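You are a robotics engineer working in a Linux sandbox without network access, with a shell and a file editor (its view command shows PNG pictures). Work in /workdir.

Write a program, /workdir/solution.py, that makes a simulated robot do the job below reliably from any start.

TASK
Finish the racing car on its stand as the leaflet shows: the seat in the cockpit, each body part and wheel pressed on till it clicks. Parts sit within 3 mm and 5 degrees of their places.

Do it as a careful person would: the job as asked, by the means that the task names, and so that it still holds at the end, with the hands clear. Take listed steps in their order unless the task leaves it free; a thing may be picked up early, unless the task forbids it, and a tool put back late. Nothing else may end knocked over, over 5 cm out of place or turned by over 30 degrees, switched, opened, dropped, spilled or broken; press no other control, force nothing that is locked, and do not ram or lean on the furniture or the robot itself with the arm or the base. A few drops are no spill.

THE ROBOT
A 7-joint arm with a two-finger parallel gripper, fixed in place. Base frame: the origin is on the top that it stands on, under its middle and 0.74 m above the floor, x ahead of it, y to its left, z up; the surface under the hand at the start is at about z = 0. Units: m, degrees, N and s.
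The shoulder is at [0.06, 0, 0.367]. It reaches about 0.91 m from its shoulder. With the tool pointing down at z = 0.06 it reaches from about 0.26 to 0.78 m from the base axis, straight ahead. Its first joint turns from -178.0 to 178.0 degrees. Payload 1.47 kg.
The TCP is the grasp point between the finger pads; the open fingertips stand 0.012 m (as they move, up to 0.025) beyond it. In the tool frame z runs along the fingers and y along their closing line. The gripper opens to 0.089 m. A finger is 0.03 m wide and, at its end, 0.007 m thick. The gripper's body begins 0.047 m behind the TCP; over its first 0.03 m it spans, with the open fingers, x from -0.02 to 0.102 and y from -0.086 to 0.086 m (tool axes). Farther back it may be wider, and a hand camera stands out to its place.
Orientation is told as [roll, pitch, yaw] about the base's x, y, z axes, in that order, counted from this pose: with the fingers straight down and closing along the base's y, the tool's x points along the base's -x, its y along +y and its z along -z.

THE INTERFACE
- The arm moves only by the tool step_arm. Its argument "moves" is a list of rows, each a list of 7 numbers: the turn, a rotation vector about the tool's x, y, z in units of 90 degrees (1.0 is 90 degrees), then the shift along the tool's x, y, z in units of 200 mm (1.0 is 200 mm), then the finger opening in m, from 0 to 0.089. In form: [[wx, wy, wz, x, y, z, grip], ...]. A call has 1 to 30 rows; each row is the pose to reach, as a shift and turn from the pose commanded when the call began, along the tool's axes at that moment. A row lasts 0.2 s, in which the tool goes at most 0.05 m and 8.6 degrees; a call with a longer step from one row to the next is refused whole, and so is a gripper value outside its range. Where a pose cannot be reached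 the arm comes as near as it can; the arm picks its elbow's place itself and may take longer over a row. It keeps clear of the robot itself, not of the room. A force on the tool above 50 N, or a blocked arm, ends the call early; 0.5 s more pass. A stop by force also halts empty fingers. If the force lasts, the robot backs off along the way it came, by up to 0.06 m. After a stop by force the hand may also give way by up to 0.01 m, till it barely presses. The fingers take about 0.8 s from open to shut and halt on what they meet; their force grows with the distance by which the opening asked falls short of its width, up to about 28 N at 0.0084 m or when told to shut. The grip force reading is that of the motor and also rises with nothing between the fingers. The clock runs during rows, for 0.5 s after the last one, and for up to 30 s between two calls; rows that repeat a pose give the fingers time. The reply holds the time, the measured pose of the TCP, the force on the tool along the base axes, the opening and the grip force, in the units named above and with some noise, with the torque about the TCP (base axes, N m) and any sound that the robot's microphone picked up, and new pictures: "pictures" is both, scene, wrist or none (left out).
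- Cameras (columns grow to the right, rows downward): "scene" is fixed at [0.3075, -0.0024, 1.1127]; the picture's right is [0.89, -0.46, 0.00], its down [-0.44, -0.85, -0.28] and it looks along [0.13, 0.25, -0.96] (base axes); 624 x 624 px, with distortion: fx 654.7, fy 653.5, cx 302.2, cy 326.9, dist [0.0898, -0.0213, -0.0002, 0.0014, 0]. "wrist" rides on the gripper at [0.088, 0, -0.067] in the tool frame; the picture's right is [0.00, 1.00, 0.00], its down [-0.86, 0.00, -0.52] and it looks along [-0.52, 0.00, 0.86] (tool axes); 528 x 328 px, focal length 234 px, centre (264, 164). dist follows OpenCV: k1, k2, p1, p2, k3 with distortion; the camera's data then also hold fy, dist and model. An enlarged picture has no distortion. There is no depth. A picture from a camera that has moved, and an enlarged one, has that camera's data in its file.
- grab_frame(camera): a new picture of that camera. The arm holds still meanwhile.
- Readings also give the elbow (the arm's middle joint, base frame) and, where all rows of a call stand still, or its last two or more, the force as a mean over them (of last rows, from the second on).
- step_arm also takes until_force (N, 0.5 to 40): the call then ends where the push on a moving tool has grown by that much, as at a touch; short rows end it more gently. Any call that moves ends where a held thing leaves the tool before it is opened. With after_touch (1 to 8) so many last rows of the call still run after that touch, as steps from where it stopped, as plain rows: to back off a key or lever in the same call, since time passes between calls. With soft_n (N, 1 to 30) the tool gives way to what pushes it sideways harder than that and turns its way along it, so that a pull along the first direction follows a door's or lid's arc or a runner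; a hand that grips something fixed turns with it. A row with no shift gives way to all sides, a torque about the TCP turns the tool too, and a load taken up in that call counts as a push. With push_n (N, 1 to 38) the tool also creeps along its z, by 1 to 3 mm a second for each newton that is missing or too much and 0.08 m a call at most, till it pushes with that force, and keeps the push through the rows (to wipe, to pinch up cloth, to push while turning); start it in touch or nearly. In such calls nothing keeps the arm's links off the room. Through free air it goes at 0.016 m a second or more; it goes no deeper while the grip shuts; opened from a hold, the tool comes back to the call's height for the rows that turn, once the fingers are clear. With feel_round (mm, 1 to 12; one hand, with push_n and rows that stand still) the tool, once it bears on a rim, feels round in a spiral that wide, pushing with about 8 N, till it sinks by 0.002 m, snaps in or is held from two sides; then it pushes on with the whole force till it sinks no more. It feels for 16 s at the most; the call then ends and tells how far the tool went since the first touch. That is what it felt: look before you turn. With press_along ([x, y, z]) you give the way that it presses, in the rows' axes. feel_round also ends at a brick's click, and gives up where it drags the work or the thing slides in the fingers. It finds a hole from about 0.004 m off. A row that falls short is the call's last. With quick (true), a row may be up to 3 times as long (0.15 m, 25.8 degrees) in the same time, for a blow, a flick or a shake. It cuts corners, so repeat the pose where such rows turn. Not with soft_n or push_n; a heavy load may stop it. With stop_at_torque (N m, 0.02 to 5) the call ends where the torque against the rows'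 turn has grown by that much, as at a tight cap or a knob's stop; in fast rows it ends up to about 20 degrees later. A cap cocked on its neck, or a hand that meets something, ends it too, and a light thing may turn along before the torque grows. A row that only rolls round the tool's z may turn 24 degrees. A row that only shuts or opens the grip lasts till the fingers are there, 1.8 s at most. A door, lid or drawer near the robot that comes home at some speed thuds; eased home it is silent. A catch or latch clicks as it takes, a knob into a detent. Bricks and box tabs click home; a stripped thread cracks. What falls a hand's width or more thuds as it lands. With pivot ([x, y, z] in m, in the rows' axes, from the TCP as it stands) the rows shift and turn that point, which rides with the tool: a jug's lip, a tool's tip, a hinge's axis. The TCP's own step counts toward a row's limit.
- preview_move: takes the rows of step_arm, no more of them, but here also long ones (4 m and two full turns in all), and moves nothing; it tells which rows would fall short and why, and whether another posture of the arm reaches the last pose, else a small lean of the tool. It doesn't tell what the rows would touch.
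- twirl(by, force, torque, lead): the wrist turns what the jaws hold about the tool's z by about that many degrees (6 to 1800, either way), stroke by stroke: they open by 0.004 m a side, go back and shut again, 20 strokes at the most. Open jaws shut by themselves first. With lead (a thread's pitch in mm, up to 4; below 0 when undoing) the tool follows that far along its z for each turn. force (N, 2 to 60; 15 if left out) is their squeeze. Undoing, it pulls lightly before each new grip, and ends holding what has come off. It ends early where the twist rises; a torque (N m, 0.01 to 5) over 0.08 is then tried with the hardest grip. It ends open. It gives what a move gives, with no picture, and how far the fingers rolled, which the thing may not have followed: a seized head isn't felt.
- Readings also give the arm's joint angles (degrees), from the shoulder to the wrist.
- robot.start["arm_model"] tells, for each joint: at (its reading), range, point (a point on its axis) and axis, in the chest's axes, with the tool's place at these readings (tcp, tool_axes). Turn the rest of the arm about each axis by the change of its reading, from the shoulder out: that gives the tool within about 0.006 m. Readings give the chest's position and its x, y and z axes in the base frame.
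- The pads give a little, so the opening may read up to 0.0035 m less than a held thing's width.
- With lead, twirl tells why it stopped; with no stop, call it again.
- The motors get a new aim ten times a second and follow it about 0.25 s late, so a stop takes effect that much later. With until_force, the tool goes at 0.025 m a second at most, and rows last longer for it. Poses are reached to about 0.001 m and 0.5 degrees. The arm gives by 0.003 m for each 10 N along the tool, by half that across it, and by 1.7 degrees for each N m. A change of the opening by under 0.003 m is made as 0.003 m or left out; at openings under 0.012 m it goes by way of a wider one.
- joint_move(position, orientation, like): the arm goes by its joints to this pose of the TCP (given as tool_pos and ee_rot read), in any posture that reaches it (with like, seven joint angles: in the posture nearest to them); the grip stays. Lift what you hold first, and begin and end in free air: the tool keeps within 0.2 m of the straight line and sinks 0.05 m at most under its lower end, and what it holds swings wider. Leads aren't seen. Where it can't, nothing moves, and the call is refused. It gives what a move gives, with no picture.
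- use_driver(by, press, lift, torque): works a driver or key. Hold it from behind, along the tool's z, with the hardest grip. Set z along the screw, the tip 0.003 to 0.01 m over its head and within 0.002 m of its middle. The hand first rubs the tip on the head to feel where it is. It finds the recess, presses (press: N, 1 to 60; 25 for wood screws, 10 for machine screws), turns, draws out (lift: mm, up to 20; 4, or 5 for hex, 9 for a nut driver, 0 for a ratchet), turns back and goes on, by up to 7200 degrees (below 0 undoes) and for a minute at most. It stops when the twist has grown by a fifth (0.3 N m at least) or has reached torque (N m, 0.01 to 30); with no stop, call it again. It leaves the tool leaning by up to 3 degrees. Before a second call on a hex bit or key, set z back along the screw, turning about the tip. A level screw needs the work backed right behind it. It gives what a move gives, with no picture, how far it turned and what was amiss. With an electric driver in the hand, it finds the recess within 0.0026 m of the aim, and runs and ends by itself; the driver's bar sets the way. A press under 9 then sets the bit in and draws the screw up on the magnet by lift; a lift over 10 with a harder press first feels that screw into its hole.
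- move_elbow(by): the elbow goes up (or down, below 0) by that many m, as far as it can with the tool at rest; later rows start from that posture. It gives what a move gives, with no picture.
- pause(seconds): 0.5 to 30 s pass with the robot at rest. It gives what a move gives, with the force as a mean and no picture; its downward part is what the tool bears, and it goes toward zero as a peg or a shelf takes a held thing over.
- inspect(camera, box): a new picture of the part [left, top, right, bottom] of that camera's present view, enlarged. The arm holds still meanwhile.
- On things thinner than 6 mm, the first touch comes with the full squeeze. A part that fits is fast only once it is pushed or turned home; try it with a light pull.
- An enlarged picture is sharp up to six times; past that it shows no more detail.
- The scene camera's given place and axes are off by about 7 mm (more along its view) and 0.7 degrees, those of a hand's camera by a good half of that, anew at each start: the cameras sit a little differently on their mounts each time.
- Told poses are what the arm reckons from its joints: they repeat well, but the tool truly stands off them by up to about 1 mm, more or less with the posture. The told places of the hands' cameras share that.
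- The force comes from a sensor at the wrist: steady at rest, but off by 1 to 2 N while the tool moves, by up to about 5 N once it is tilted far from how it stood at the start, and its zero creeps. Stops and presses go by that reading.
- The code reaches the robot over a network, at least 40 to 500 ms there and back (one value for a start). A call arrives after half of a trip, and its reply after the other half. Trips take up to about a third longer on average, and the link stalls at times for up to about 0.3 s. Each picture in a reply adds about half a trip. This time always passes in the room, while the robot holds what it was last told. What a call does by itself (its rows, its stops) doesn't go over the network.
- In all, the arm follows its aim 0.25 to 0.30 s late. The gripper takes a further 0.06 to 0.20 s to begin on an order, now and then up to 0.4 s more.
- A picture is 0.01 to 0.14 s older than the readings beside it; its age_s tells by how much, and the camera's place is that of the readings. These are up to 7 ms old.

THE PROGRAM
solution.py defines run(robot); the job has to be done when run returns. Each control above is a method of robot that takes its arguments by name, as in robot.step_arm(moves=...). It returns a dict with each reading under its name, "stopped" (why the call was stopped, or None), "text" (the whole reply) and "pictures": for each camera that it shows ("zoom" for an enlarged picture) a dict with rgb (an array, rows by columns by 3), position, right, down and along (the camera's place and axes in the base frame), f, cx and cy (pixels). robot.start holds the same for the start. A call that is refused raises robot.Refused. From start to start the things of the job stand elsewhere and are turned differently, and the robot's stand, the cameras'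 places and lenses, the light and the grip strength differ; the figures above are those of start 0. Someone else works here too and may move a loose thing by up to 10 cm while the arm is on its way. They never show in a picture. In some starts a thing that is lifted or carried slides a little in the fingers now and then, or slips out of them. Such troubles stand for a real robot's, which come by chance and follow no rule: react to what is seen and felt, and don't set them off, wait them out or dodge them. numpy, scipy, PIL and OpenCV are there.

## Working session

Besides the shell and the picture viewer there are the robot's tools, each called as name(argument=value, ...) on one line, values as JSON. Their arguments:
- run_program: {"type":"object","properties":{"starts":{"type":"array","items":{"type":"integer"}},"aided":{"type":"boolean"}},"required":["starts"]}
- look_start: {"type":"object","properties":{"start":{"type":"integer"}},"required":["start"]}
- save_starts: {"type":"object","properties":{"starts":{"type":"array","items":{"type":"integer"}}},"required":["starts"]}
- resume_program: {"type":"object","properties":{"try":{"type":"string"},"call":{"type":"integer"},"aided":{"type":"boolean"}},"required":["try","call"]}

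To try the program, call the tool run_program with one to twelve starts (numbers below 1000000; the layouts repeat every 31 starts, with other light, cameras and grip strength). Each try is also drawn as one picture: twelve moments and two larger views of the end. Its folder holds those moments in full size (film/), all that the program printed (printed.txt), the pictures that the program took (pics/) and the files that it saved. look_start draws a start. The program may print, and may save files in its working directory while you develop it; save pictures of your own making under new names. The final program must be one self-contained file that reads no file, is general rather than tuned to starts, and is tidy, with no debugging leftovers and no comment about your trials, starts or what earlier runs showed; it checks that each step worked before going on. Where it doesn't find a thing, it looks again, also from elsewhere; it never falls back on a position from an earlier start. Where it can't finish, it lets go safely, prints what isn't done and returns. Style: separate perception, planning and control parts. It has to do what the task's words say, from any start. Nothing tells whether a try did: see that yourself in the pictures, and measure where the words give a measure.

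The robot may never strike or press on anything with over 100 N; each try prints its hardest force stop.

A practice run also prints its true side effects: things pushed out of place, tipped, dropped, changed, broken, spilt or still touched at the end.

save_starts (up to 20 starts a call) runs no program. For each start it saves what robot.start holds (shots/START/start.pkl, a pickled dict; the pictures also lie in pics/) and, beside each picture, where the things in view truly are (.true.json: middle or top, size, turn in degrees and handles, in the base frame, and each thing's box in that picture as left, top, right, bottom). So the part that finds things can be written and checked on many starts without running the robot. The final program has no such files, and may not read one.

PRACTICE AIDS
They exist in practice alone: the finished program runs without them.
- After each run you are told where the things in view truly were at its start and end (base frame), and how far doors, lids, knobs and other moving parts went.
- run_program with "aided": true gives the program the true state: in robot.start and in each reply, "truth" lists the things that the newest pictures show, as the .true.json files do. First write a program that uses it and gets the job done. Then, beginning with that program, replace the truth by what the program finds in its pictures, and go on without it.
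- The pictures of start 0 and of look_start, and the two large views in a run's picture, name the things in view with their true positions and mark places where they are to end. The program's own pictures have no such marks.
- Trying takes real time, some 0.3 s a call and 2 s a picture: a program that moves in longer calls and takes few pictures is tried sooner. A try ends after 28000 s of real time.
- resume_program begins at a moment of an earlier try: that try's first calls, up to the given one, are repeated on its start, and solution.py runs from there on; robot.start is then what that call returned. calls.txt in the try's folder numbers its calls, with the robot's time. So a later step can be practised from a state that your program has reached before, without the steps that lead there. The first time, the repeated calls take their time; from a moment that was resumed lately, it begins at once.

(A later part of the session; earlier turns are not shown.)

```bash
cd /workdir; cat src/70_job*
```

```text
# ======================================================================
# Control: the job
# ======================================================================

ATTEMPTS = 12
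WIDE_VIEW = 0.07
GRAZE, LIGHT_TOUCH, TOUCH, PRESS_FORCES = 2.2, 3.5, 6.0, (26.0, 32.0, 38.0)
# The part in the tool's axes, its width between the fingers, and how often it may still be tried on with this grip.
Held = namedtuple("Held", "load width tries")


class Builder:
    def __init__(self, robot):
        self.arm = Arm(robot)
        self.eyes = Lookout(robot, self.arm)
        self.planner = Planner(robot.start)
        self.held = self.last_spot = None
        self.misses = 0

    # ---- getting about

    def way_to(self, spot):
        arm, eyes = self.arm, self.eyes
        things = eyes.obstacles() + ([eyes.car] if eyes.car else [])
        poses = route(arm.polar(), spot, arm.opening, self.held and self.held.load, things)
        if poses is None:
            raise NoWay("there is no way there")
        return poses

    def travel(self, goal):
        """Takes the hand over everything to a pose in free air, mending the arm's posture where that is amiss."""
        arm = self.arm
        if self.planner.joints.solve(goal) is None:
            raise NoWay("that is out of reach")
        for mend in (self.straighten_elbow, self.reset_posture, None):
            poses = self.way_to(to_polar(goal))
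            if arm.can_follow(poses) and not (mend and arm.wrist_flipped()):
                break
            if mend is None:
                raise NoWay("the arm can't go that way")
            mend()
        if not arm.follow(poses):
            raise Trouble("the arm was stopped on its way")
        self.straighten_elbow()

    def has_drifted(self):
        """Whether the joints stand far from the posture that the planner counts on."""
        angles = self.planner.joints.solve(self.arm.aim)
        return self.arm.wrist_flipped() or (angles is not None and np.abs(angles - self.arm.joints).max() > 20)

    def straighten_elbow(self):
        if self.has_drifted():
            self.arm.raise_elbow()

    def reset_posture(self):
        """Lifts the hand high and there swings the joints back to the usual posture."""
        arm, (azimuth, _, _, twist, _, _) = self.arm, self.arm.polar()
        if self.has_drifted():
            arm.follow(self.way_to(np.array([azimuth, 0.4, 0.35, twist, 0, 0])))
            usual = from_polar(azimuth, 0.4, 0.35, np.clip(twist % 360, 90, 270))
            if arm.tool[2, 3] > 0.3:
                arm.swing(usual, self.planner.joints.solve(usual))

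    def lookout_pose(self, azimuth):
        return from_polar(np.clip(azimuth, -150, 150), 0.44, LOOKOUT_HEIGHT, 180, 0, -27)

    def looking_at(self, point, distance, twist):
        """An upright tool pose from which the camera has the point in the upper middle of its picture."""
        tool = pose(from_polar(bearing(point), 0, 0, twist)[:3, :3])
        return shift(point - carry(tool @ self.eyes.camera, [0, -0.1 * distance, distance])) @ tool

    # ---- getting to know the bench

    def find_car(self):
        eyes, ahead = self.eyes, bearing(self.arm.tool[:3, 3])
        eyes.car = find_chassis(eyes.first, [eyes.fingers_in(eyes.first), ROBOT_STAND])
        if eyes.car:
            ahead = bearing(eyes.car.middle)
        first = self.lookout_pose(ahead)
        self.arm.swing(first, self.planner.joints.solve(first))
        for offset in (0, 35, -35, -70, 70, 105, -105):
            self.travel(self.lookout_pose(ahead + offset))
            view = eyes.look()
            eyes.car = find_chassis(view, [eyes.fingers_in(view), ROBOT_STAND])
            if eyes.car:
                return
        raise Trouble("the chassis is nowhere to be seen")

    def get_bearings(self):
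        """Finds the car and the leaflet, and calibrates the camera on the chassis."""
        self.find_car()
        eyes, views = self.eyes, []
        for offset in (0, 25, -25, 45):
            self.travel(self.lookout_pose(bearing(eyes.car.middle) + offset))
            views.append(eyes.look())
            if offset == 0:
                whole = eyes.view_of(eyes.car)
            eyes.leaflet = find_leaflet(views, [eyes.fingers_in(view) for view in views], eyes.car)
            if eyes.leaflet and offset:
                break
        if eyes.leaflet is None:
            raise Trouble("the leaflet is nowhere to be seen")
        close, middle = [whole], carry(eyes.car.pose, [0, -0.02, 0.04])
        for twist in (100, 260, 140, 220):
            self.travel(self.looking_at(middle, 0.25, twist))
            close.append(eyes.look())
            if len(close) > 2 and eyes.calibrate(close):
                break
        else:
            raise Trouble("the chassis doesn't show clearly enough")
        for view in views:
            view.camera = view.told @ eyes.mount
        eyes.leaflet = find_leaflet(views, [eyes.fingers_in(view) for view in views], eyes.car) or eyes.leaflet

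    def viewpoints(self, point):
        """Three tool poses from which a spot on the table is seen from different sides."""
        tools = [self.lookout_pose(bearing(point))]
        for twist in (110, 250):
            spot = to_polar(self.looking_at(point * [1, 1, 0], 0.4, twist))
            tools.append(from_polar(spot[0], np.clip(spot[1], 0.3, 0.6), *spot[2:]))
        return tools

    def search(self):
        """Looks over the table, from one spot after another, till no part is missing."""
        eyes, near = self.eyes, self.last_spot
        tools = [] if near is None else list(np.roll(self.viewpoints(near), -self.misses, axis=0))
        tools += [self.lookout_pose(bearing(eyes.car.middle) + offset) for offset in (0, 35, -35, 65, -65)]
        for across, along in itertools.product((0, -0.25, 0.25), (-0.15, 0.02)):
            tools += self.viewpoints(carry(eyes.car.pose, [across, along, 0]))[1:]
        for tool in tools:
            if not eyes.missing():
                return
            with contextlib.suppress(Trouble):
                self.travel(tool)
                self.arm.set_grip(FULL_OPENING)
                eyes.take_stock(eyes.look(), near)
        eyes.may_be_tipped.update(eyes.missing())

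    # ---- taking a part

    def part_for(self, where):
        """The loose part for a place; of two wheels, the one on that side of the car."""
        parts = [body for body in self.eyes.loose if body.name == where.part]
        outward = (self.eyes.car.pose @ where.pose)[:3, 0]
        return max(parts, key=lambda body: body.middle @ outward, default=None)

    def plan_pick(self, part, present=None):
        eyes = self.eyes
        pick = self.planner.pick(part, eyes.place_of(part), eyes.car, eyes.obstacles(but=part), present)
        if pick is None:
            eyes.loose.remove(part)
            self.planner.failed.clear()
            self.last_spot, self.misses = part.middle, self.misses + 1
            raise Trouble("no grip is to be had")
        return pick

    def approach(self, part):
        """Brings the open hand over a part and looks again, till a grip is planned from right above it."""
        arm, eyes = self.arm, self.eyes
        pick = self.plan_pick(part)
        for _ in range(5):
            above = pick.grip.tool @ shift(0, 0, -APPROACH)
            roomy = room([above], WIDE_VIEW, None, [eyes.car] + eyes.obstacles(), 0.012) >= 0.012
            try:
                arm.set_grip(max(pick.opening, WIDE_VIEW * roomy))
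                self.travel(above)
            except Trouble:
                self.planner.failed.add(pick.grip.key)
                raise
            self.last_spot = part.middle
            seen = eyes.refine(part)
            eyes.take_stock(eyes.look(), self.last_spot, but=seen)
            part = seen or self.part_for(eyes.place_of(part))
            if part is None:
                raise Trouble("it has been moved")
            former, pick = pick, self.plan_pick(part, pick.grip.tool)
            if agree(arm.aim, pick.grip.tool @ shift(0, 0, -APPROACH), 0.015, 15):
                if arm.can_follow(line(arm.aim, pick.grip.tool)):
                    return part, pick
                self.planner.failed.add(pick.grip.key)
                pick = self.plan_pick(part)
            elif former.grip.key != pick.grip.key:
                self.planner.failed.add(former.grip.key)
        raise Trouble("there is no good approach")

    def close_on(self, part, pick):
        """Goes down round a part, shuts the fingers and looks how it sits in them."""
        arm, eyes, grip = self.arm, self.eyes, pick.grip
        above = grip.tool @ shift(0, 0, -APPROACH)
        arm.grip = pick.opening
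        arm.follow(line(arm.aim, above) + [above] * 2 + line(above, grip.tool @ shift(0, 0, -0.04), 0.02))
        seen = eyes.refine(part)
        if seen is None or seen.off(part) > 5.5 * MM:
            arm.go(above)
            raise Trouble("it has been moved")
        self.planner.tried[grip.kind] += 1
        arm.go_by((seen.middle - part.middle) * [0.7, 0.7, 0] + 0.02 * grip.tool[:3, 2], 0.05, until_force=TOUCH)
        if arm.go(arm.aim @ shift(0, 0, 0.02), 0.025, until_force=TOUCH) and arm.squeeze(grip.width):
            eyes.loose.remove(seen)
            gripped = seen.at(grip.swivel @ seen.pose)
            load = in_hand(gripped, arm.tool)
            self.held = Held(eyes.load_taken(load) or load, grip.width, 2 * grip.firm)
            return
        self.planner.failed.add(grip.key)
        eyes.may_be_tipped.add(part.name)
        arm.set_grip(max(pick.opening, arm.opening + RELEASE))
        arm.go(above)
        raise Trouble("the fingers missed it")

    def take(self, where):
        """Picks up the part for a place, or else the one that is in its way, and lifts it clear."""
        arm, eyes = self.arm, self.eyes
        if where.part in eyes.missing():
            self.search()
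        part = self.part_for(where)
        if part is None:
            self.misses += 2
            raise Trouble("it is nowhere to be seen")
        part, pick = self.approach(self.planner.first_to_take(part, where, eyes.car, eyes.obstacles(but=part)))
        self.close_on(part, pick)
        if pick.draw.any():
            arm.go_by(pick.draw * EZ, 0.02)
            if not arm.go_by(pick.draw * [1, 1, 0], 0.025, until_force=TOUCH):
                self.back_out(part, pick)
        rise = self.planner.clear_rise(arm.aim, self.held.load, arm.opening, [eyes.car] + eyes.obstacles())
        if not arm.go_by(rise * EZ, 0.025, until_force=TOUCH):
            self.back_out(part, pick)

    def back_out(self, part, pick):
        """Returns a part that has caught on something to where it lay, for another grip."""
        arm, tool = self.arm, pick.grip.tool
        arm.go(shift(0, 0, tool[2, 3] + MM - arm.aim[2, 3]) @ arm.aim, 0.02, until_force=TOUCH)
        arm.go(tool, 0.02, until_force=TOUCH)
        self.let_go(-APPROACH * tool[:3, 2])
        self.planner.failed.add(pick.grip.key)
        self.eyes.loose.append(part)
        raise Trouble("it doesn't come up freely")

    def check_load(self):
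        """Looks how the part sits in the fingers now, and returns that view."""
        arm, eyes, load = self.arm, self.eyes, self.held.load
        view = eyes.view_of(load.at(arm.tool @ load.pose))
        seen = eyes.load_in(view, load)
        self.held = self.held._replace(load=seen or load)
        if seen is None or not agree(seen.pose, load.pose, 5 * MM, 4):
            self.held = self.held._replace(tries=0)
            raise Trouble("it has shifted in the fingers")
        return view

    # ---- putting a part down

    def let_go(self, *retreats):
        self.arm.set_grip(self.held.width + RELEASE)
        self.held, self.last_spot = None, self.arm.tool[:3, 3]
        for retreat in retreats:
            self.arm.go_by(retreat, 0.04)

    def lower(self):
        """Lowers the held part till it touches, and leaves it there; returns the tool's pose at the touch."""
        arm = self.arm
        for _ in range(10):
            if arm.push(-EZ, LIGHT_TOUCH):
                break
        touch = arm.aim
        self.let_go(retreat_from(touch))
        return touch

    def set_down(self):
        """Puts the held part on the table, as nearly upright as the hand allows, where it can be gripped anew."""
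        arm, eyes, (load, width, _) = self.arm, self.eyes, self.held
        for stance in self.planner.spare_spots(load, width, eyes.place_of(load), eyes.car, eyes.obstacles(), arm.tool[:3, 3]):
            with contextlib.suppress(NoWay):
                self.travel(shift(0, 0, 0.015) @ stance.tool)
                break
        else:
            raise Trouble("there is no room to put it down")
        if not agree(self.lower(), stance.tool, 4 * MM, 5) or stance.fall:
            eyes.may_be_tipped.add(load.name)
        else:
            eyes.loose.append(stance.rest)

    # ---- mounting a part

    def holding_at(self, where, car, offset):
        return car @ shift(offset) @ where.pose @ inverse(self.held.load.pose)

    def line_up(self, where):
        """Brings the held part before its place; returns the car's pose as seen from there."""
        arm, eyes = self.arm, self.eyes
        outward = -inward_at(where, eyes.car.pose)
        self.travel(shift(0.015 * outward) @ self.holding_at(where, eyes.car.pose, where.hover))
        self.check_load()
        load, width, _ = self.held
        if self.planner.mounting_cost(load, width, where, eyes.car, eyes.obstacles()) >= DETOUR:
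            raise Trouble("it has turned in the fingers")
        if not arm.go(self.holding_at(where, eyes.car.pose, where.hover), 0.025, until_force=TOUCH):
            arm.go_by(0.02 * outward)
            raise Trouble("something is in the way")
        view = self.check_load()
        return eyes.car_seen_in(view, load.at(arm.tool @ self.held.load.pose)).pose

    def slip_on(self, where, car):
        """Slides the held part into its place as far as a light push takes it, feeling for the way if need be."""
        arm, inward, clicks = self.arm, inward_at(where, car), self.arm.clicks
        entry, home = self.holding_at(where, car, where.entry), self.holding_at(where, car, np.zeros(3))
        before = shift(-4 * MM * inward) @ entry
        arm.follow(line(arm.aim, before, 2 * MM) + line(before, entry, 2 * MM))
        for width in (0, 2, 4):
            if width:
                arm.feel(inward, width)
            arm.push(inward, TOUCH)
            if arm.clicks > clicks or (home - arm.tool)[:3, 3] @ inward < min(0.36 * np.linalg.norm(where.entry), 5 * MM):
                return
        arm.go_by(-0.02 * inward, 0.02)
        raise Trouble("it doesn't go on")

    def seat_in(self, where, car):
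        """Dips a front corner of the seat into the cockpit, feels for the walls there, rights the seat and lowers it."""
        arm, (across, along, up) = self.arm, car[:3, :3].T
        corner = squared(self.held.load).pose @ shift(SEAT_CORNER)
        home = car @ where.pose @ shift(SEAT_CORNER)

        def holding(spot, tip):
            return pose(home[:3, :3] @ rotation(tip * SEAT_TIP), spot) @ inverse(corner)

        arm.go(holding(home[:3, 3] + where.entry[2] * up + 3.5 * MM * (along - across), 1.0), 0.02)
        arm.push(-up, GRAZE, 0.01)
        dipped = (arm.tool @ corner)[:3, 3] @ up
        arm.go_by(MM * up)
        if all(arm.push(way, GRAZE, 0.01) for way in (across, -along) * 2):
            spot, play = (arm.tool @ corner)[:3, 3], 0.4 * MM * (along - across)
            arm.follow([holding(spot + (1 - tip) * play, tip) for tip in np.linspace(1, 0, 9)], until_force=TOUCH)
            for force in (LIGHT_TOUCH, TOUCH):
                arm.push(-up, force, 0.02)
                if dipped - (arm.tool @ corner)[:3, 3] @ up > SEAT_SINKS:
                    return
        arm.go_by(0.025 * up, 0.02)
        raise Trouble("it doesn't go in")

    def press(self, inward, clicks):
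        """Presses harder and harder till there have been more clicks than these; tells whether there have."""
        for force in PRESS_FORCES:
            if self.arm.clicks == clicks:
                self.arm.push(inward, force)
        return self.arm.clicks > clicks

    def press_bare(self, home, inward, clicks):
        """Presses with shut fingers on a part that is in its place but has not clicked; tells whether it does."""
        arm, before = self.arm, shift(-0.04 * inward) @ home
        arm.set_grip(0.0)
        arm.follow(line(arm.aim, shift(0, 0, 0.05) @ before) + line(shift(0, 0, 0.05) @ before, before, 0.01))
        arm.push(inward, TOUCH) or arm.push(inward, TOUCH)
        clicked = self.press(inward, clicks)
        arm.go_by(-0.015 * inward, 0.05)
        arm.go(shift(0, 0, 0.07) @ home)
        arm.set_grip(FULL_OPENING)
        return clicked

    def mount(self, where):
        """Puts the held part in its place, presses it on, lets go and looks whether it is there."""
        arm, eyes = self.arm, self.eyes
        self.held = self.held._replace(tries=self.held.tries - 1)
        car, clicks = self.line_up(where), arm.clicks
        needs_click = where.part != "seat"
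        (self.slip_on if needs_click else self.seat_in)(where, car)
        inward, home = inward_at(where, car), self.holding_at(where, car, np.zeros(3))
        clicked = needs_click and self.press(inward, clicks)
        self.let_go(car[:3, :3] @ where.aside / 2 + 3 * MM * EZ, 0.067 * EZ)
        arm.set_grip(FULL_OPENING)
        body, in_place = eyes.part_on_car(where)
        if needs_click and not clicked and body is not None:
            clicked = self.press_bare(home, inward, clicks)
            body, in_place = eyes.part_on_car(where)
        if clicked or (in_place and not needs_click):
            eyes.note_mounted(where)
            return
        eyes.may_be_tipped.add(where.part)
        eyes.loose += [body] if body is not None else []
        raise Trouble("it isn't home")

    # ---- the whole job

    def note_if_dropped(self):
        """Tries the grip, and gives the held part up as fallen if the fingers find nothing."""
        arm = self.arm
        with contextlib.suppress(Trouble):
            arm.squeeze(self.held.width)
        if arm.opening < arm.grip + 4 * MM:
            self.eyes.may_be_tipped.add(self.held.load.name)
            self.held, self.last_spot = None, arm.tool[:3, 3]

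    def finish(self, where):
        """Does one step of the leaflet; tells whether it is done."""
        eyes, self.misses = self.eyes, 0
        self.planner.tried.clear()
        for _ in range(ATTEMPTS):
            if self.misses > 4:
                break
            try:
                if self.held is None:
                    self.take(where)
                load, width, tries = self.held
                if (load.name == where.part and tries > 0
                        and self.planner.mounting_cost(load, width, where, eyes.car, eyes.obstacles()) < DETOUR):
                    self.mount(where)
                    return True
                self.set_down()
            except Trouble as trouble:
                print(f"{where.title}: {trouble}")
                if self.held is not None:
                    self.note_if_dropped()
        return False

    def stand_clear(self):
        """Puts down what the hand still holds, and lifts the hand away from everything."""
        arm = self.arm
        for free_hand in (self.set_down, self.lower):
            if self.held is not None:
                with contextlib.suppress(Trouble):
                    free_hand()
        spot = arm.polar()
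        with contextlib.suppress(Trouble):
            self.travel(from_polar(spot[0], np.clip(spot[1], 0.32, 0.42), max(spot[2], 0.28), np.clip(spot[3], 30, 330)))


def run(robot):
    builder = Builder(robot)
    try:
        builder.get_bearings()
        builder.search()
        builder.eyes.note_cradles()
        for where in STEPS:
            if not builder.finish(where):
                break
    except Trouble as trouble:
        print(f"Stopped: {trouble}")
    builder.stand_clear()
    left = [where.title for where in builder.eyes.to_do]
    print("Not done: " + ", ".join(left) if left else "Done: the car is finished")
```

```bash
cd /workdir; cat src/10_geometry.py src/20_shapes.py
```

```text
import contextlib
import functools
import itertools
import math
from collections import Counter, namedtuple

import cv2
import numpy as np
from scipy.spatial import ConvexHull

MM = 0.001
EX, EY, EZ = np.eye(3)


# ======================================================================
# Geometry: poses are 4 x 4 matrices, things are unions of convex solids
# ======================================================================

def pose(rotation=np.eye(3), position=(0.0, 0.0, 0.0)):
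    matrix = np.eye(4)
    matrix[:3, :3], matrix[:3, 3] = rotation, position
    return matrix


def shift(*xyz):
    return pose(position=xyz[0] if len(xyz) == 1 else xyz)


def unit(vectors):
    return vectors / np.maximum(np.linalg.norm(vectors, axis=-1, keepdims=True), 1e-12)


def rotation(vector):
    return cv2.Rodrigues(np.array(vector, float))[0]


def rotation_vector(matrix):
    return cv2.Rodrigues(np.ascontiguousarray(matrix[:3, :3]))[0].ravel()


def turn(axis, degrees):
    return pose(rotation(np.asarray(axis) * math.radians(degrees)))


def hinge_between(first, second):
    """Axis and degrees of the least turn that takes one unit vector to another."""
    axis = np.cross(first, second)
    if np.linalg.norm(axis) < 1e-6:
        axis = np.cross(first, EX if abs(first[0]) < 0.9 else EY)
    return axis / np.linalg.norm(axis), math.degrees(math.acos(np.clip(first @ second, -1.0, 1.0)))


def turn_onto(first, second):
    return turn(*hinge_between(first, second))


def nudge(six):
    """The pose for three shifts followed by a rotation vector."""
    return pose(rotation(six[3:6]), six[:3])


def inverse(matrix):
    return pose(matrix[:3, :3].T, -matrix[:3, :3].T @ matrix[:3, 3])


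def carry(matrix, points):
    return np.asarray(points) @ matrix[:3, :3].T + matrix[:3, 3]


def heading(matrix):
    """Degrees by which a pose's y axis is turned about the vertical."""
    return math.degrees(math.atan2(-matrix[0, 1], matrix[1, 1]))


def apart(first, second):
    """Distance (m) and angle (degrees) between two poses."""
    step = inverse(first) @ second
    return np.linalg.norm(step[:3, 3]), math.degrees(np.linalg.norm(rotation_vector(step)))


def agree(first, second, distance, degrees):
    return bool(np.less(apart(first, second), (distance, degrees)).all())


def wrap(degrees):
    return (degrees + 180.0) % 360.0 - 180.0


class Solid:
    """A convex piece, given by points in mm. Its outline is matched to pictures unless it is plain."""

    def __init__(self, stuff, points, plain=False):
        self.stuff, self.plain = stuff, plain
        self.points = np.array(points, float) * MM
        self.planes = np.unique(ConvexHull(self.points).equations.round(7), axis=0)
        self.middle = (self.points.min(0) + self.points.max(0)) / 2
        self.radius = np.linalg.norm(self.points - self.middle, axis=1).max()

    def hit(self, eye, rays):
        """How far each ray from the eye runs till it enters the solid; infinite where it misses."""
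        gaps = self.planes[:, :3] @ eye + self.planes[:, 3]
        rates = rays @ self.planes[:, :3].T
        rates[np.abs(rates) < 1e-9] = 1e-9
        runs = -gaps / rates
        enter = np.where(rates < 0, runs, 0.0).max(1)
        leave = np.where(rates > 0, runs, np.inf).min(1)
        return np.where(enter < leave, enter, np.inf)

    def gap(self, points):
        """How far all the points lie outside one and the same face."""
        return ((points @ self.planes[:, :3].T).min(0) + self.planes[:, 3]).max()


class Body:
    """A named shape at a pose."""

    def __init__(self, name, solids, where=np.eye(4)):
        self.name, self.solids, self.pose = name, solids, where
        self.points = [carry(where, solid.points) for solid in solids]
        self.lows = np.array([points.min(0) for points in self.points])
        self.highs = np.array([points.max(0) for points in self.points])
        self.low, self.high = self.lows.min(0), self.highs.max(0)
        self.middle = (self.low + self.high) / 2

    def at(self, where):
        return Body(self.name, self.solids, where)

    def off(self, other):
        """How far the same shape at another pose is off this one, at its farthest point."""
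        return np.linalg.norm(np.concatenate(self.points) - np.concatenate(other.points), axis=1).max()

    def gap(self, others, enough):
        """A lower bound on the distance from the other bodies, negative in a clash; at most what is enough."""
        least = enough
        for other in others:
            if max((other.low - self.high).max(), (self.low - other.high).max()) >= least:
                continue
            boxes = np.maximum(other.lows - self.highs[:, None], self.lows[:, None] - other.highs).max(2)
            into_own, into_other = inverse(self.pose), inverse(other.pose)
            for mine, theirs in np.argwhere(boxes < least):
                gap = max(boxes[mine, theirs], self.solids[mine].gap(carry(into_own, other.points[theirs])))
                if gap < least:
                    least = min(least, max(gap, other.solids[theirs].gap(carry(into_other, self.points[mine]))))
        return least


def corners(x, y, z, bevel=0.0):
    """Corner points of a box with these ranges, its edges cut by the bevel."""
    if not bevel:
        return list(itertools.product(x, y, z))
    inner = [(low + bevel, high - bevel) for low, high in (x, y, z)]
    return corners(x, *inner[1:]) + corners(inner[0], y, inner[2]) + corners(*inner[:2], z)


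def prism(x, outline):
    """Points of an outline in y and z, drawn out over a range of x."""
    return [(side, y, z) for side in x for y, z in outline]


def lathe(y, z, profile, sides=20):
    """Points of a round piece along x through (y, z); the profile lists (x, radius)."""
    angles = np.arange(sides) * 2 * math.pi / sides
    return [(x, y + r * math.cos(a), z + r * math.sin(a)) for x, r in profile for a in angles]


def loft(stations, squareness):
    """Points of a shell on a flat foot; the stations list (y, left, right, height)."""
    angles = np.radians([0, 6, 18, 32, 45, 58, 72, 84, 90])
    arch = np.c_[np.cos(angles), np.sin(angles)].clip(0) ** (2 / squareness)
    arch = np.r_[arch, arch[:-1] * [-1, 1]]
    return [((left + right) / 2 + (right - left) / 2 * across, y, height * up)
            for y, left, right, height in stations for across, up in arch]


def mirrored(points):
    return [(-x, y, z) for x, y, z in points]


def both_sides(stuff, points, plain=False):
    return [Solid(stuff, points, plain), Solid(stuff, mirrored(points), plain)]


# ======================================================================
# The kit, in mm. The car's nose points along -y; parts stand on z = 0
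# ======================================================================

def span(half, middle=0.0):
    return middle - half, middle + half


def stud(x, y, z):
    return (corners(span(3, x), span(7, y), (z, z + 4.9)) + corners(span(1.5, x), span(5.5, y), (z + 6.4,)))


def axle(y, collar):
    """Collar, stub and wishbones on both sides; the collar's outer face stands at x = collar."""
    wishbones = corners((10,), span(19, y), (33, 48)) + corners((collar - 5,), span(3, y), span(3, AXLE_HEIGHT))
    return (both_sides("dark", lathe(y, AXLE_HEIGHT, [(collar - 4.75, 5.9), (collar, 5.9)]))
            + both_sides("steel", lathe(y, AXLE_HEIGHT, [(collar, 2.9), (collar + 12.3, 2.9)], 8), plain=True)
            + both_sides("dark", wishbones, plain=True))


def tyre(ring, half):
    return ([Solid("dark", lathe(0, 0, [(-half, 18.4), (2 - half, 20.9), (half - 2, 20.9), (half, 18.4)], 32))]
            + both_sides(ring, lathe(0, 0, [(half - 0.1, 18.05), (half + 0.05, 18.05)], 24))
            + both_sides("dark", lathe(0, 0, [(half - 0.1, 15.25), (half + 0.1, 15.25)], 24))
            + [Solid("gold", lathe(0, 0, [(half, HUB_RADIUS), (half + 0.15, HUB_RADIUS)], 16), plain=True)])


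def symmetric_loft(stations, squareness):
    return loft([(y, -half, half, height) for y, half, height in stations], squareness)


AXLE_HEIGHT, HUB_RADIUS = 49.6, 12.5
FRONT_AXLE, REAR_AXLE = -82.7, 93.3
FLOOR_PLAN = [(16, -50.6), (41.9, -20.7), (41.9, 57.2), (16, 69.1)]
CHASSIS = [
    Solid("dark", corners(span(7.9), (-144.6, -100), (29.0, 32.7), 0.4)),
    Solid("dark", corners(span(11.85), (-102.5, -38.8), (31.0, 49.5), 1.1)),
    Solid("dark", corners(span(14.8), (5.4, 113.0), (30.7, 49.3), 1.1)),
    Solid("dark", corners(span(9.9), (110, 139.15), (33.5, 49.3), 1.1)),
    Solid("dark", [(side * x, y, z) for x, y in FLOOR_PLAN for side in (-1, 1) for z in (30.7, 33.25)]),
    Solid("brown", corners(span(33.9), (-73.7, 76.0), (0, 9.1), 0.4)),
    Solid("teal", corners(span(15), (-38.8, -32.15), (33.25, 55.5), 0.9)),
    Solid("teal", corners(span(15), (0.55, 5.4), (33.25, 55.5), 0.9)),
    Solid("teal", corners(span(14), (-37, 4), (33.25, 36.0)), plain=True),
    *both_sides("teal", corners((10.4, 15), (-38.8, 5.4), (33.25, 55.5), 0.9)),
    *[Solid("white", stud(*at)) for at in [(0, -130.8, 32.7), (0, -72.75, 49.5), (0, 41.3, 49.3), (0, 125.25, 49.3),
                                           (28.55, 17.3, 33.25), (-28.55, 17.3, 33.25)]],
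    *axle(FRONT_AXLE, 39.9),
    *axle(REAR_AXLE, 35.9),
]
SEAT = [
    Solid("yellow", corners(span(9.9), span(15.85), (0, 8.85), 0.9)),
    Solid("yellow", prism(span(9), [(0.15, 8.5), (15.85, 8.5), (15.9, 34.8), (15, 35.7), (9.7, 35.7), (8.8, 34.8)])
          + prism(span(9.9), [(1.05, 8.5), (14.95, 8.5), (15, 34.8), (9.7, 34.8)])),
]
POD = loft([(y, -12.8, outer, height) for y, outer, height in [
    (-28.4, 10.9, 20.1), (-25.4, 12.15, 22.5), (-19.3, 12.6, 23.05), (-8.1, 12.65, 22.6), (2, 12.6, 21.75),
    (10.15, 10.7, 19.3), (18.3, 7.5, 15.9), (28.4, -0.1, 9.45)]], 4.7)
NOSE = symmetric_loft([(-50.3, 4.3, 4.5), (-44.3, 6.1, 6.9), (-34.2, 7.85, 9.8), (-20.1, 9.5, 12.85), (0, 11.1, 15.7),
                       (25.2, 12.5, 17.4), (50.3, 13.6, 17.85)], 4.9)
COWL = symmetric_loft([(-50.45, 13.15, 32.9), (-46.4, 14.15, 35.2), (-38.4, 14.7, 35.2), (-26.2, 14.65, 33.0),
                       (-12.1, 14.55, 29.4), (5, 12.9, 23.05), (28.3, 9.85, 14.3), (50.45, 6.05, 6.9)], 4.2)
AEROFOIL = [
    Solid("white", corners(span(8), (-9.6, 12.3), (0, 13), 0.7)),
    *both_sides("white", prism((8, 49.9), [(-13.3, 0.65), (-13.3, 1.65), (3.35, 3.6), (3.35, 2.1)])),
    *both_sides("teal", prism((13.1, 49.9), [(3.4, 4.65), (3.4, 3.45), (12.8, 9.3), (12.8, 10.5)])),
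    *both_sides("white", prism((49.9, 52.3), [(-14.45, 0), (14, 0), (14.2, 14.8), (-2.2, 13.2), (-14.45, 6.1)])),
]
SPOILER = [
    *both_sides("teal", prism((26.1, 28.25), [(-7, 0), (9.5, 0), (13.55, 19), (13.6, 40.7), (-13.1, 38.7), (-13.1, 20.2)])),
    Solid("white", prism(span(26.1), [(-11.15, 28.85), (-11.15, 28.5), (1.45, 31.65), (1.45, 32.0)])),
    Solid("white", prism(span(26.1), [(1.9, 33.15), (1.9, 32.8), (12.55, 38.75), (12.55, 39.1)])),
    Solid("dark", corners(span(7.9), (-12.05, 9.5), (0, 9.9), 0.6)),
    Solid("dark", corners(span(26.1), (-6.7, 8.2), (9.1, 9.8))),
]
SHAPES = {
    "seat": SEAT, "right pod": [Solid("teal", POD)], "left pod": [Solid("teal", mirrored(POD))],
    "cowl": [Solid("white", COWL)], "aerofoil": AEROFOIL, "nose": [Solid("teal", NOSE)], "spoiler": SPOILER,
    "front wheel": tyre("yellow", 10.5), "rear wheel": tyre("red", 13.5),
}
CRADLE = [Solid("wood", corners(span(18), span(15), (0, 1.5))),
          Solid("wood", corners(span(18), (11, 15), (0, 5))), Solid("wood", corners(span(18), (-15, -11), (0, 5)))]
LEAFLET = [Solid("white", prism(span(212.5), [(-3, 0), (139, 268), (148, 268), (160, 0)]), plain=True)]
ROBOT_STAND = Body("stand", [Solid("dark", corners((-235, 145), (-135, 225), (65, 100)), plain=True),
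                             Solid("white", corners(span(75, 60), span(75), (100, 450)), plain=True)])
FULL_OPENING = 0.089
FINGER_ENDS = [0, 1, 3, 4]


def is_wheel(body):
    return body.name.endswith("wheel")


def tipped(body):
    """Degrees by which a part is off standing upright; a wheel stands on its tread."""
    if is_wheel(body):
        return math.degrees(math.asin(min(1.0, abs(body.pose[2, 0]))))
    return math.degrees(math.acos(np.clip(body.pose[2, 2], -1.0, 1.0)))


def is_upright(body):
    return tipped(body) < 10


def lies_flat(body):
    """Whether a part rests on the table alone, rather than being propped up on something."""
    slack = 3 if is_upright(body) else 9
    slant = min(hinge_between(body.pose[2, :3], rest.pose[2, :3])[1] for rest in resting(body.name))
    return body.low[2] < 3.5 * MM and min(slant, tipped(body)) < slack


def spun_towards(wheel, direction):
    """A wheel turned on its axle so that its z axis comes nearest to the direction."""
    local = wheel.pose[:3, :3].T @ direction
    return wheel.at(wheel.pose @ turn(EX, math.degrees(math.atan2(-local[1], local[2]))))


def on_table(body):
    """The body moved so that it touches the table, with its middle over the origin."""
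    return body.at(shift(*-body.middle[:2], -body.low[2]) @ body.pose)


@functools.cache
def balanced_points(name):
    """A part's outermost points, counted from its centre of mass."""
    points = np.concatenate([solid.points for solid in SHAPES[name]])
    wedges = np.concatenate([solid.points[ConvexHull(solid.points).simplices] for solid in SHAPES[name]])
    tips = np.concatenate([[solid.points.mean(0)] * len(ConvexHull(solid.points).simplices) for solid in SHAPES[name]])
    volumes = np.abs(np.linalg.det(wedges - tips[:, None]))
    return points[ConvexHull(points).vertices] - volumes @ (wedges.sum(1) + tips) / 4 / volumes.sum()


@functools.cache
def resting(name):
    """The ways in which a part can lie on the table, the upright one first."""
    part, points = Body(name, SHAPES[name]), balanced_points(name)
    downs = [-EZ]
    faces = ConvexHull(points).equations
    for down in (EX, -EX) if is_wheel(part) else faces[np.argsort(-faces[:, 3]), :3]:
        ring = [down + 0.14 * np.cross(down, way) for way in itertools.product((-0.7, 0, 0.7), repeat=3)]
        heights = (points @ np.transpose(ring / np.linalg.norm(ring, axis=1, keepdims=True))).max(0)
        if (points @ down).max() < min(heights.min() + 1e-6, 30 * MM) and (np.array(downs) @ down).max() < 0.9:
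            downs.append(down)
    return [on_table(part.at(turn_onto(down, -EZ))) for down in downs]


@functools.cache
def propped(name):
    """Rough guesses at how a part may lie when it has fallen on something: leaning on it, or on top of it."""
    leaning = [on_table(rest.at(turn(axis, angle) @ rest.pose)) for rest in resting(name)
               for axis in (EX, EY) for angle in (-30, 30)]
    return leaning + [rest.at(shift(0, 0, 0.04) @ rest.pose) for rest in resting(name)]


@functools.cache
def tumbles(name):
    """Directions in a part's axes that may point down as it is let go, such that it is sure how it comes to rest.

    Also gives for each the number of that way of lying, and the degrees by which the part has to fall for it."""
    points, rests = balanced_points(name), np.array([-rest.pose[2, :3] for rest in resting(name)])
    levels, angles = np.linspace(-1, 1, 1500), np.arange(1500) * math.pi * (3 - math.sqrt(5))
    downs = starts = np.c_[np.sqrt(1 - levels ** 2)[:, None] * np.c_[np.cos(angles), np.sin(angles)], levels]
    for stride in np.linspace(0.05, 0.005, 120):
        touching = points[(downs @ points.T).argmax(1)]
        downs = unit(downs - stride * unit(touching - downs * (touching * downs).sum(1, keepdims=True)))
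    ends = np.where((downs @ rests.T).max(1) > 0.97, (downs @ rests.T).argmax(1), -1)
    sure = (ends >= 0) & ((starts @ starts.T < math.cos(math.radians(14))) | (ends[:, None] == ends)).all(1)
    falls = np.degrees(np.arccos((starts * rests[ends]).sum(1).clip(-1, 1)))
    return np.r_[rests, starts[sure]], np.r_[np.arange(len(rests)), ends[sure]], np.r_[np.zeros(len(rests)), falls[sure]]


def fingertip(opening):
    """How far the fingertips stand beyond the TCP; the fingers swing on links."""
    return math.sqrt(0.055 ** 2 - (opening / 2 - 0.009) ** 2) - 0.030


@functools.cache
def hand_solids(millimetres):
    inner, tip = millimetres / 2, fingertip(millimetres * MM) / MM
    finger = [corners(span(16), (inner, inner + 7), (tip - 52, tip)),
              corners(span(9), (inner, inner + 7), (tip - 5,)) + corners(span(9), (inner, inner + 14), (tip - 52, tip - 13)),
              corners(span(19), (max(inner - 6, 0), inner + 22), (tip - 40,))
              + corners(span(19), (0, inner + 42), (-80, min(tip - 52, -47)))]
    rest = [corners(span(38), span(52), (-140, -70)), corners((72, 105), span(17), (-90, -54)),
            corners((30, 90), span(17), (-135, -85)), corners((-63, -38), span(25), (-125, -78)),
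            corners(span(48), span(48), (-290, -140), 14)]
    return [Solid("dark", points, plain=True)
            for points in finger + [[(x, -y, z) for x, y, z in points] for points in finger] + rest]


def hand(tool, opening):
    """The gripper with its camera and wrist, in the tool's axes."""
    return Body("hand", hand_solids(round(opening / MM)), tool)


def fingers(tool, opening):
    """The part of the hand that its camera sees."""
    return Body("hand", hand_solids(round(opening / MM))[:6], tool)
```

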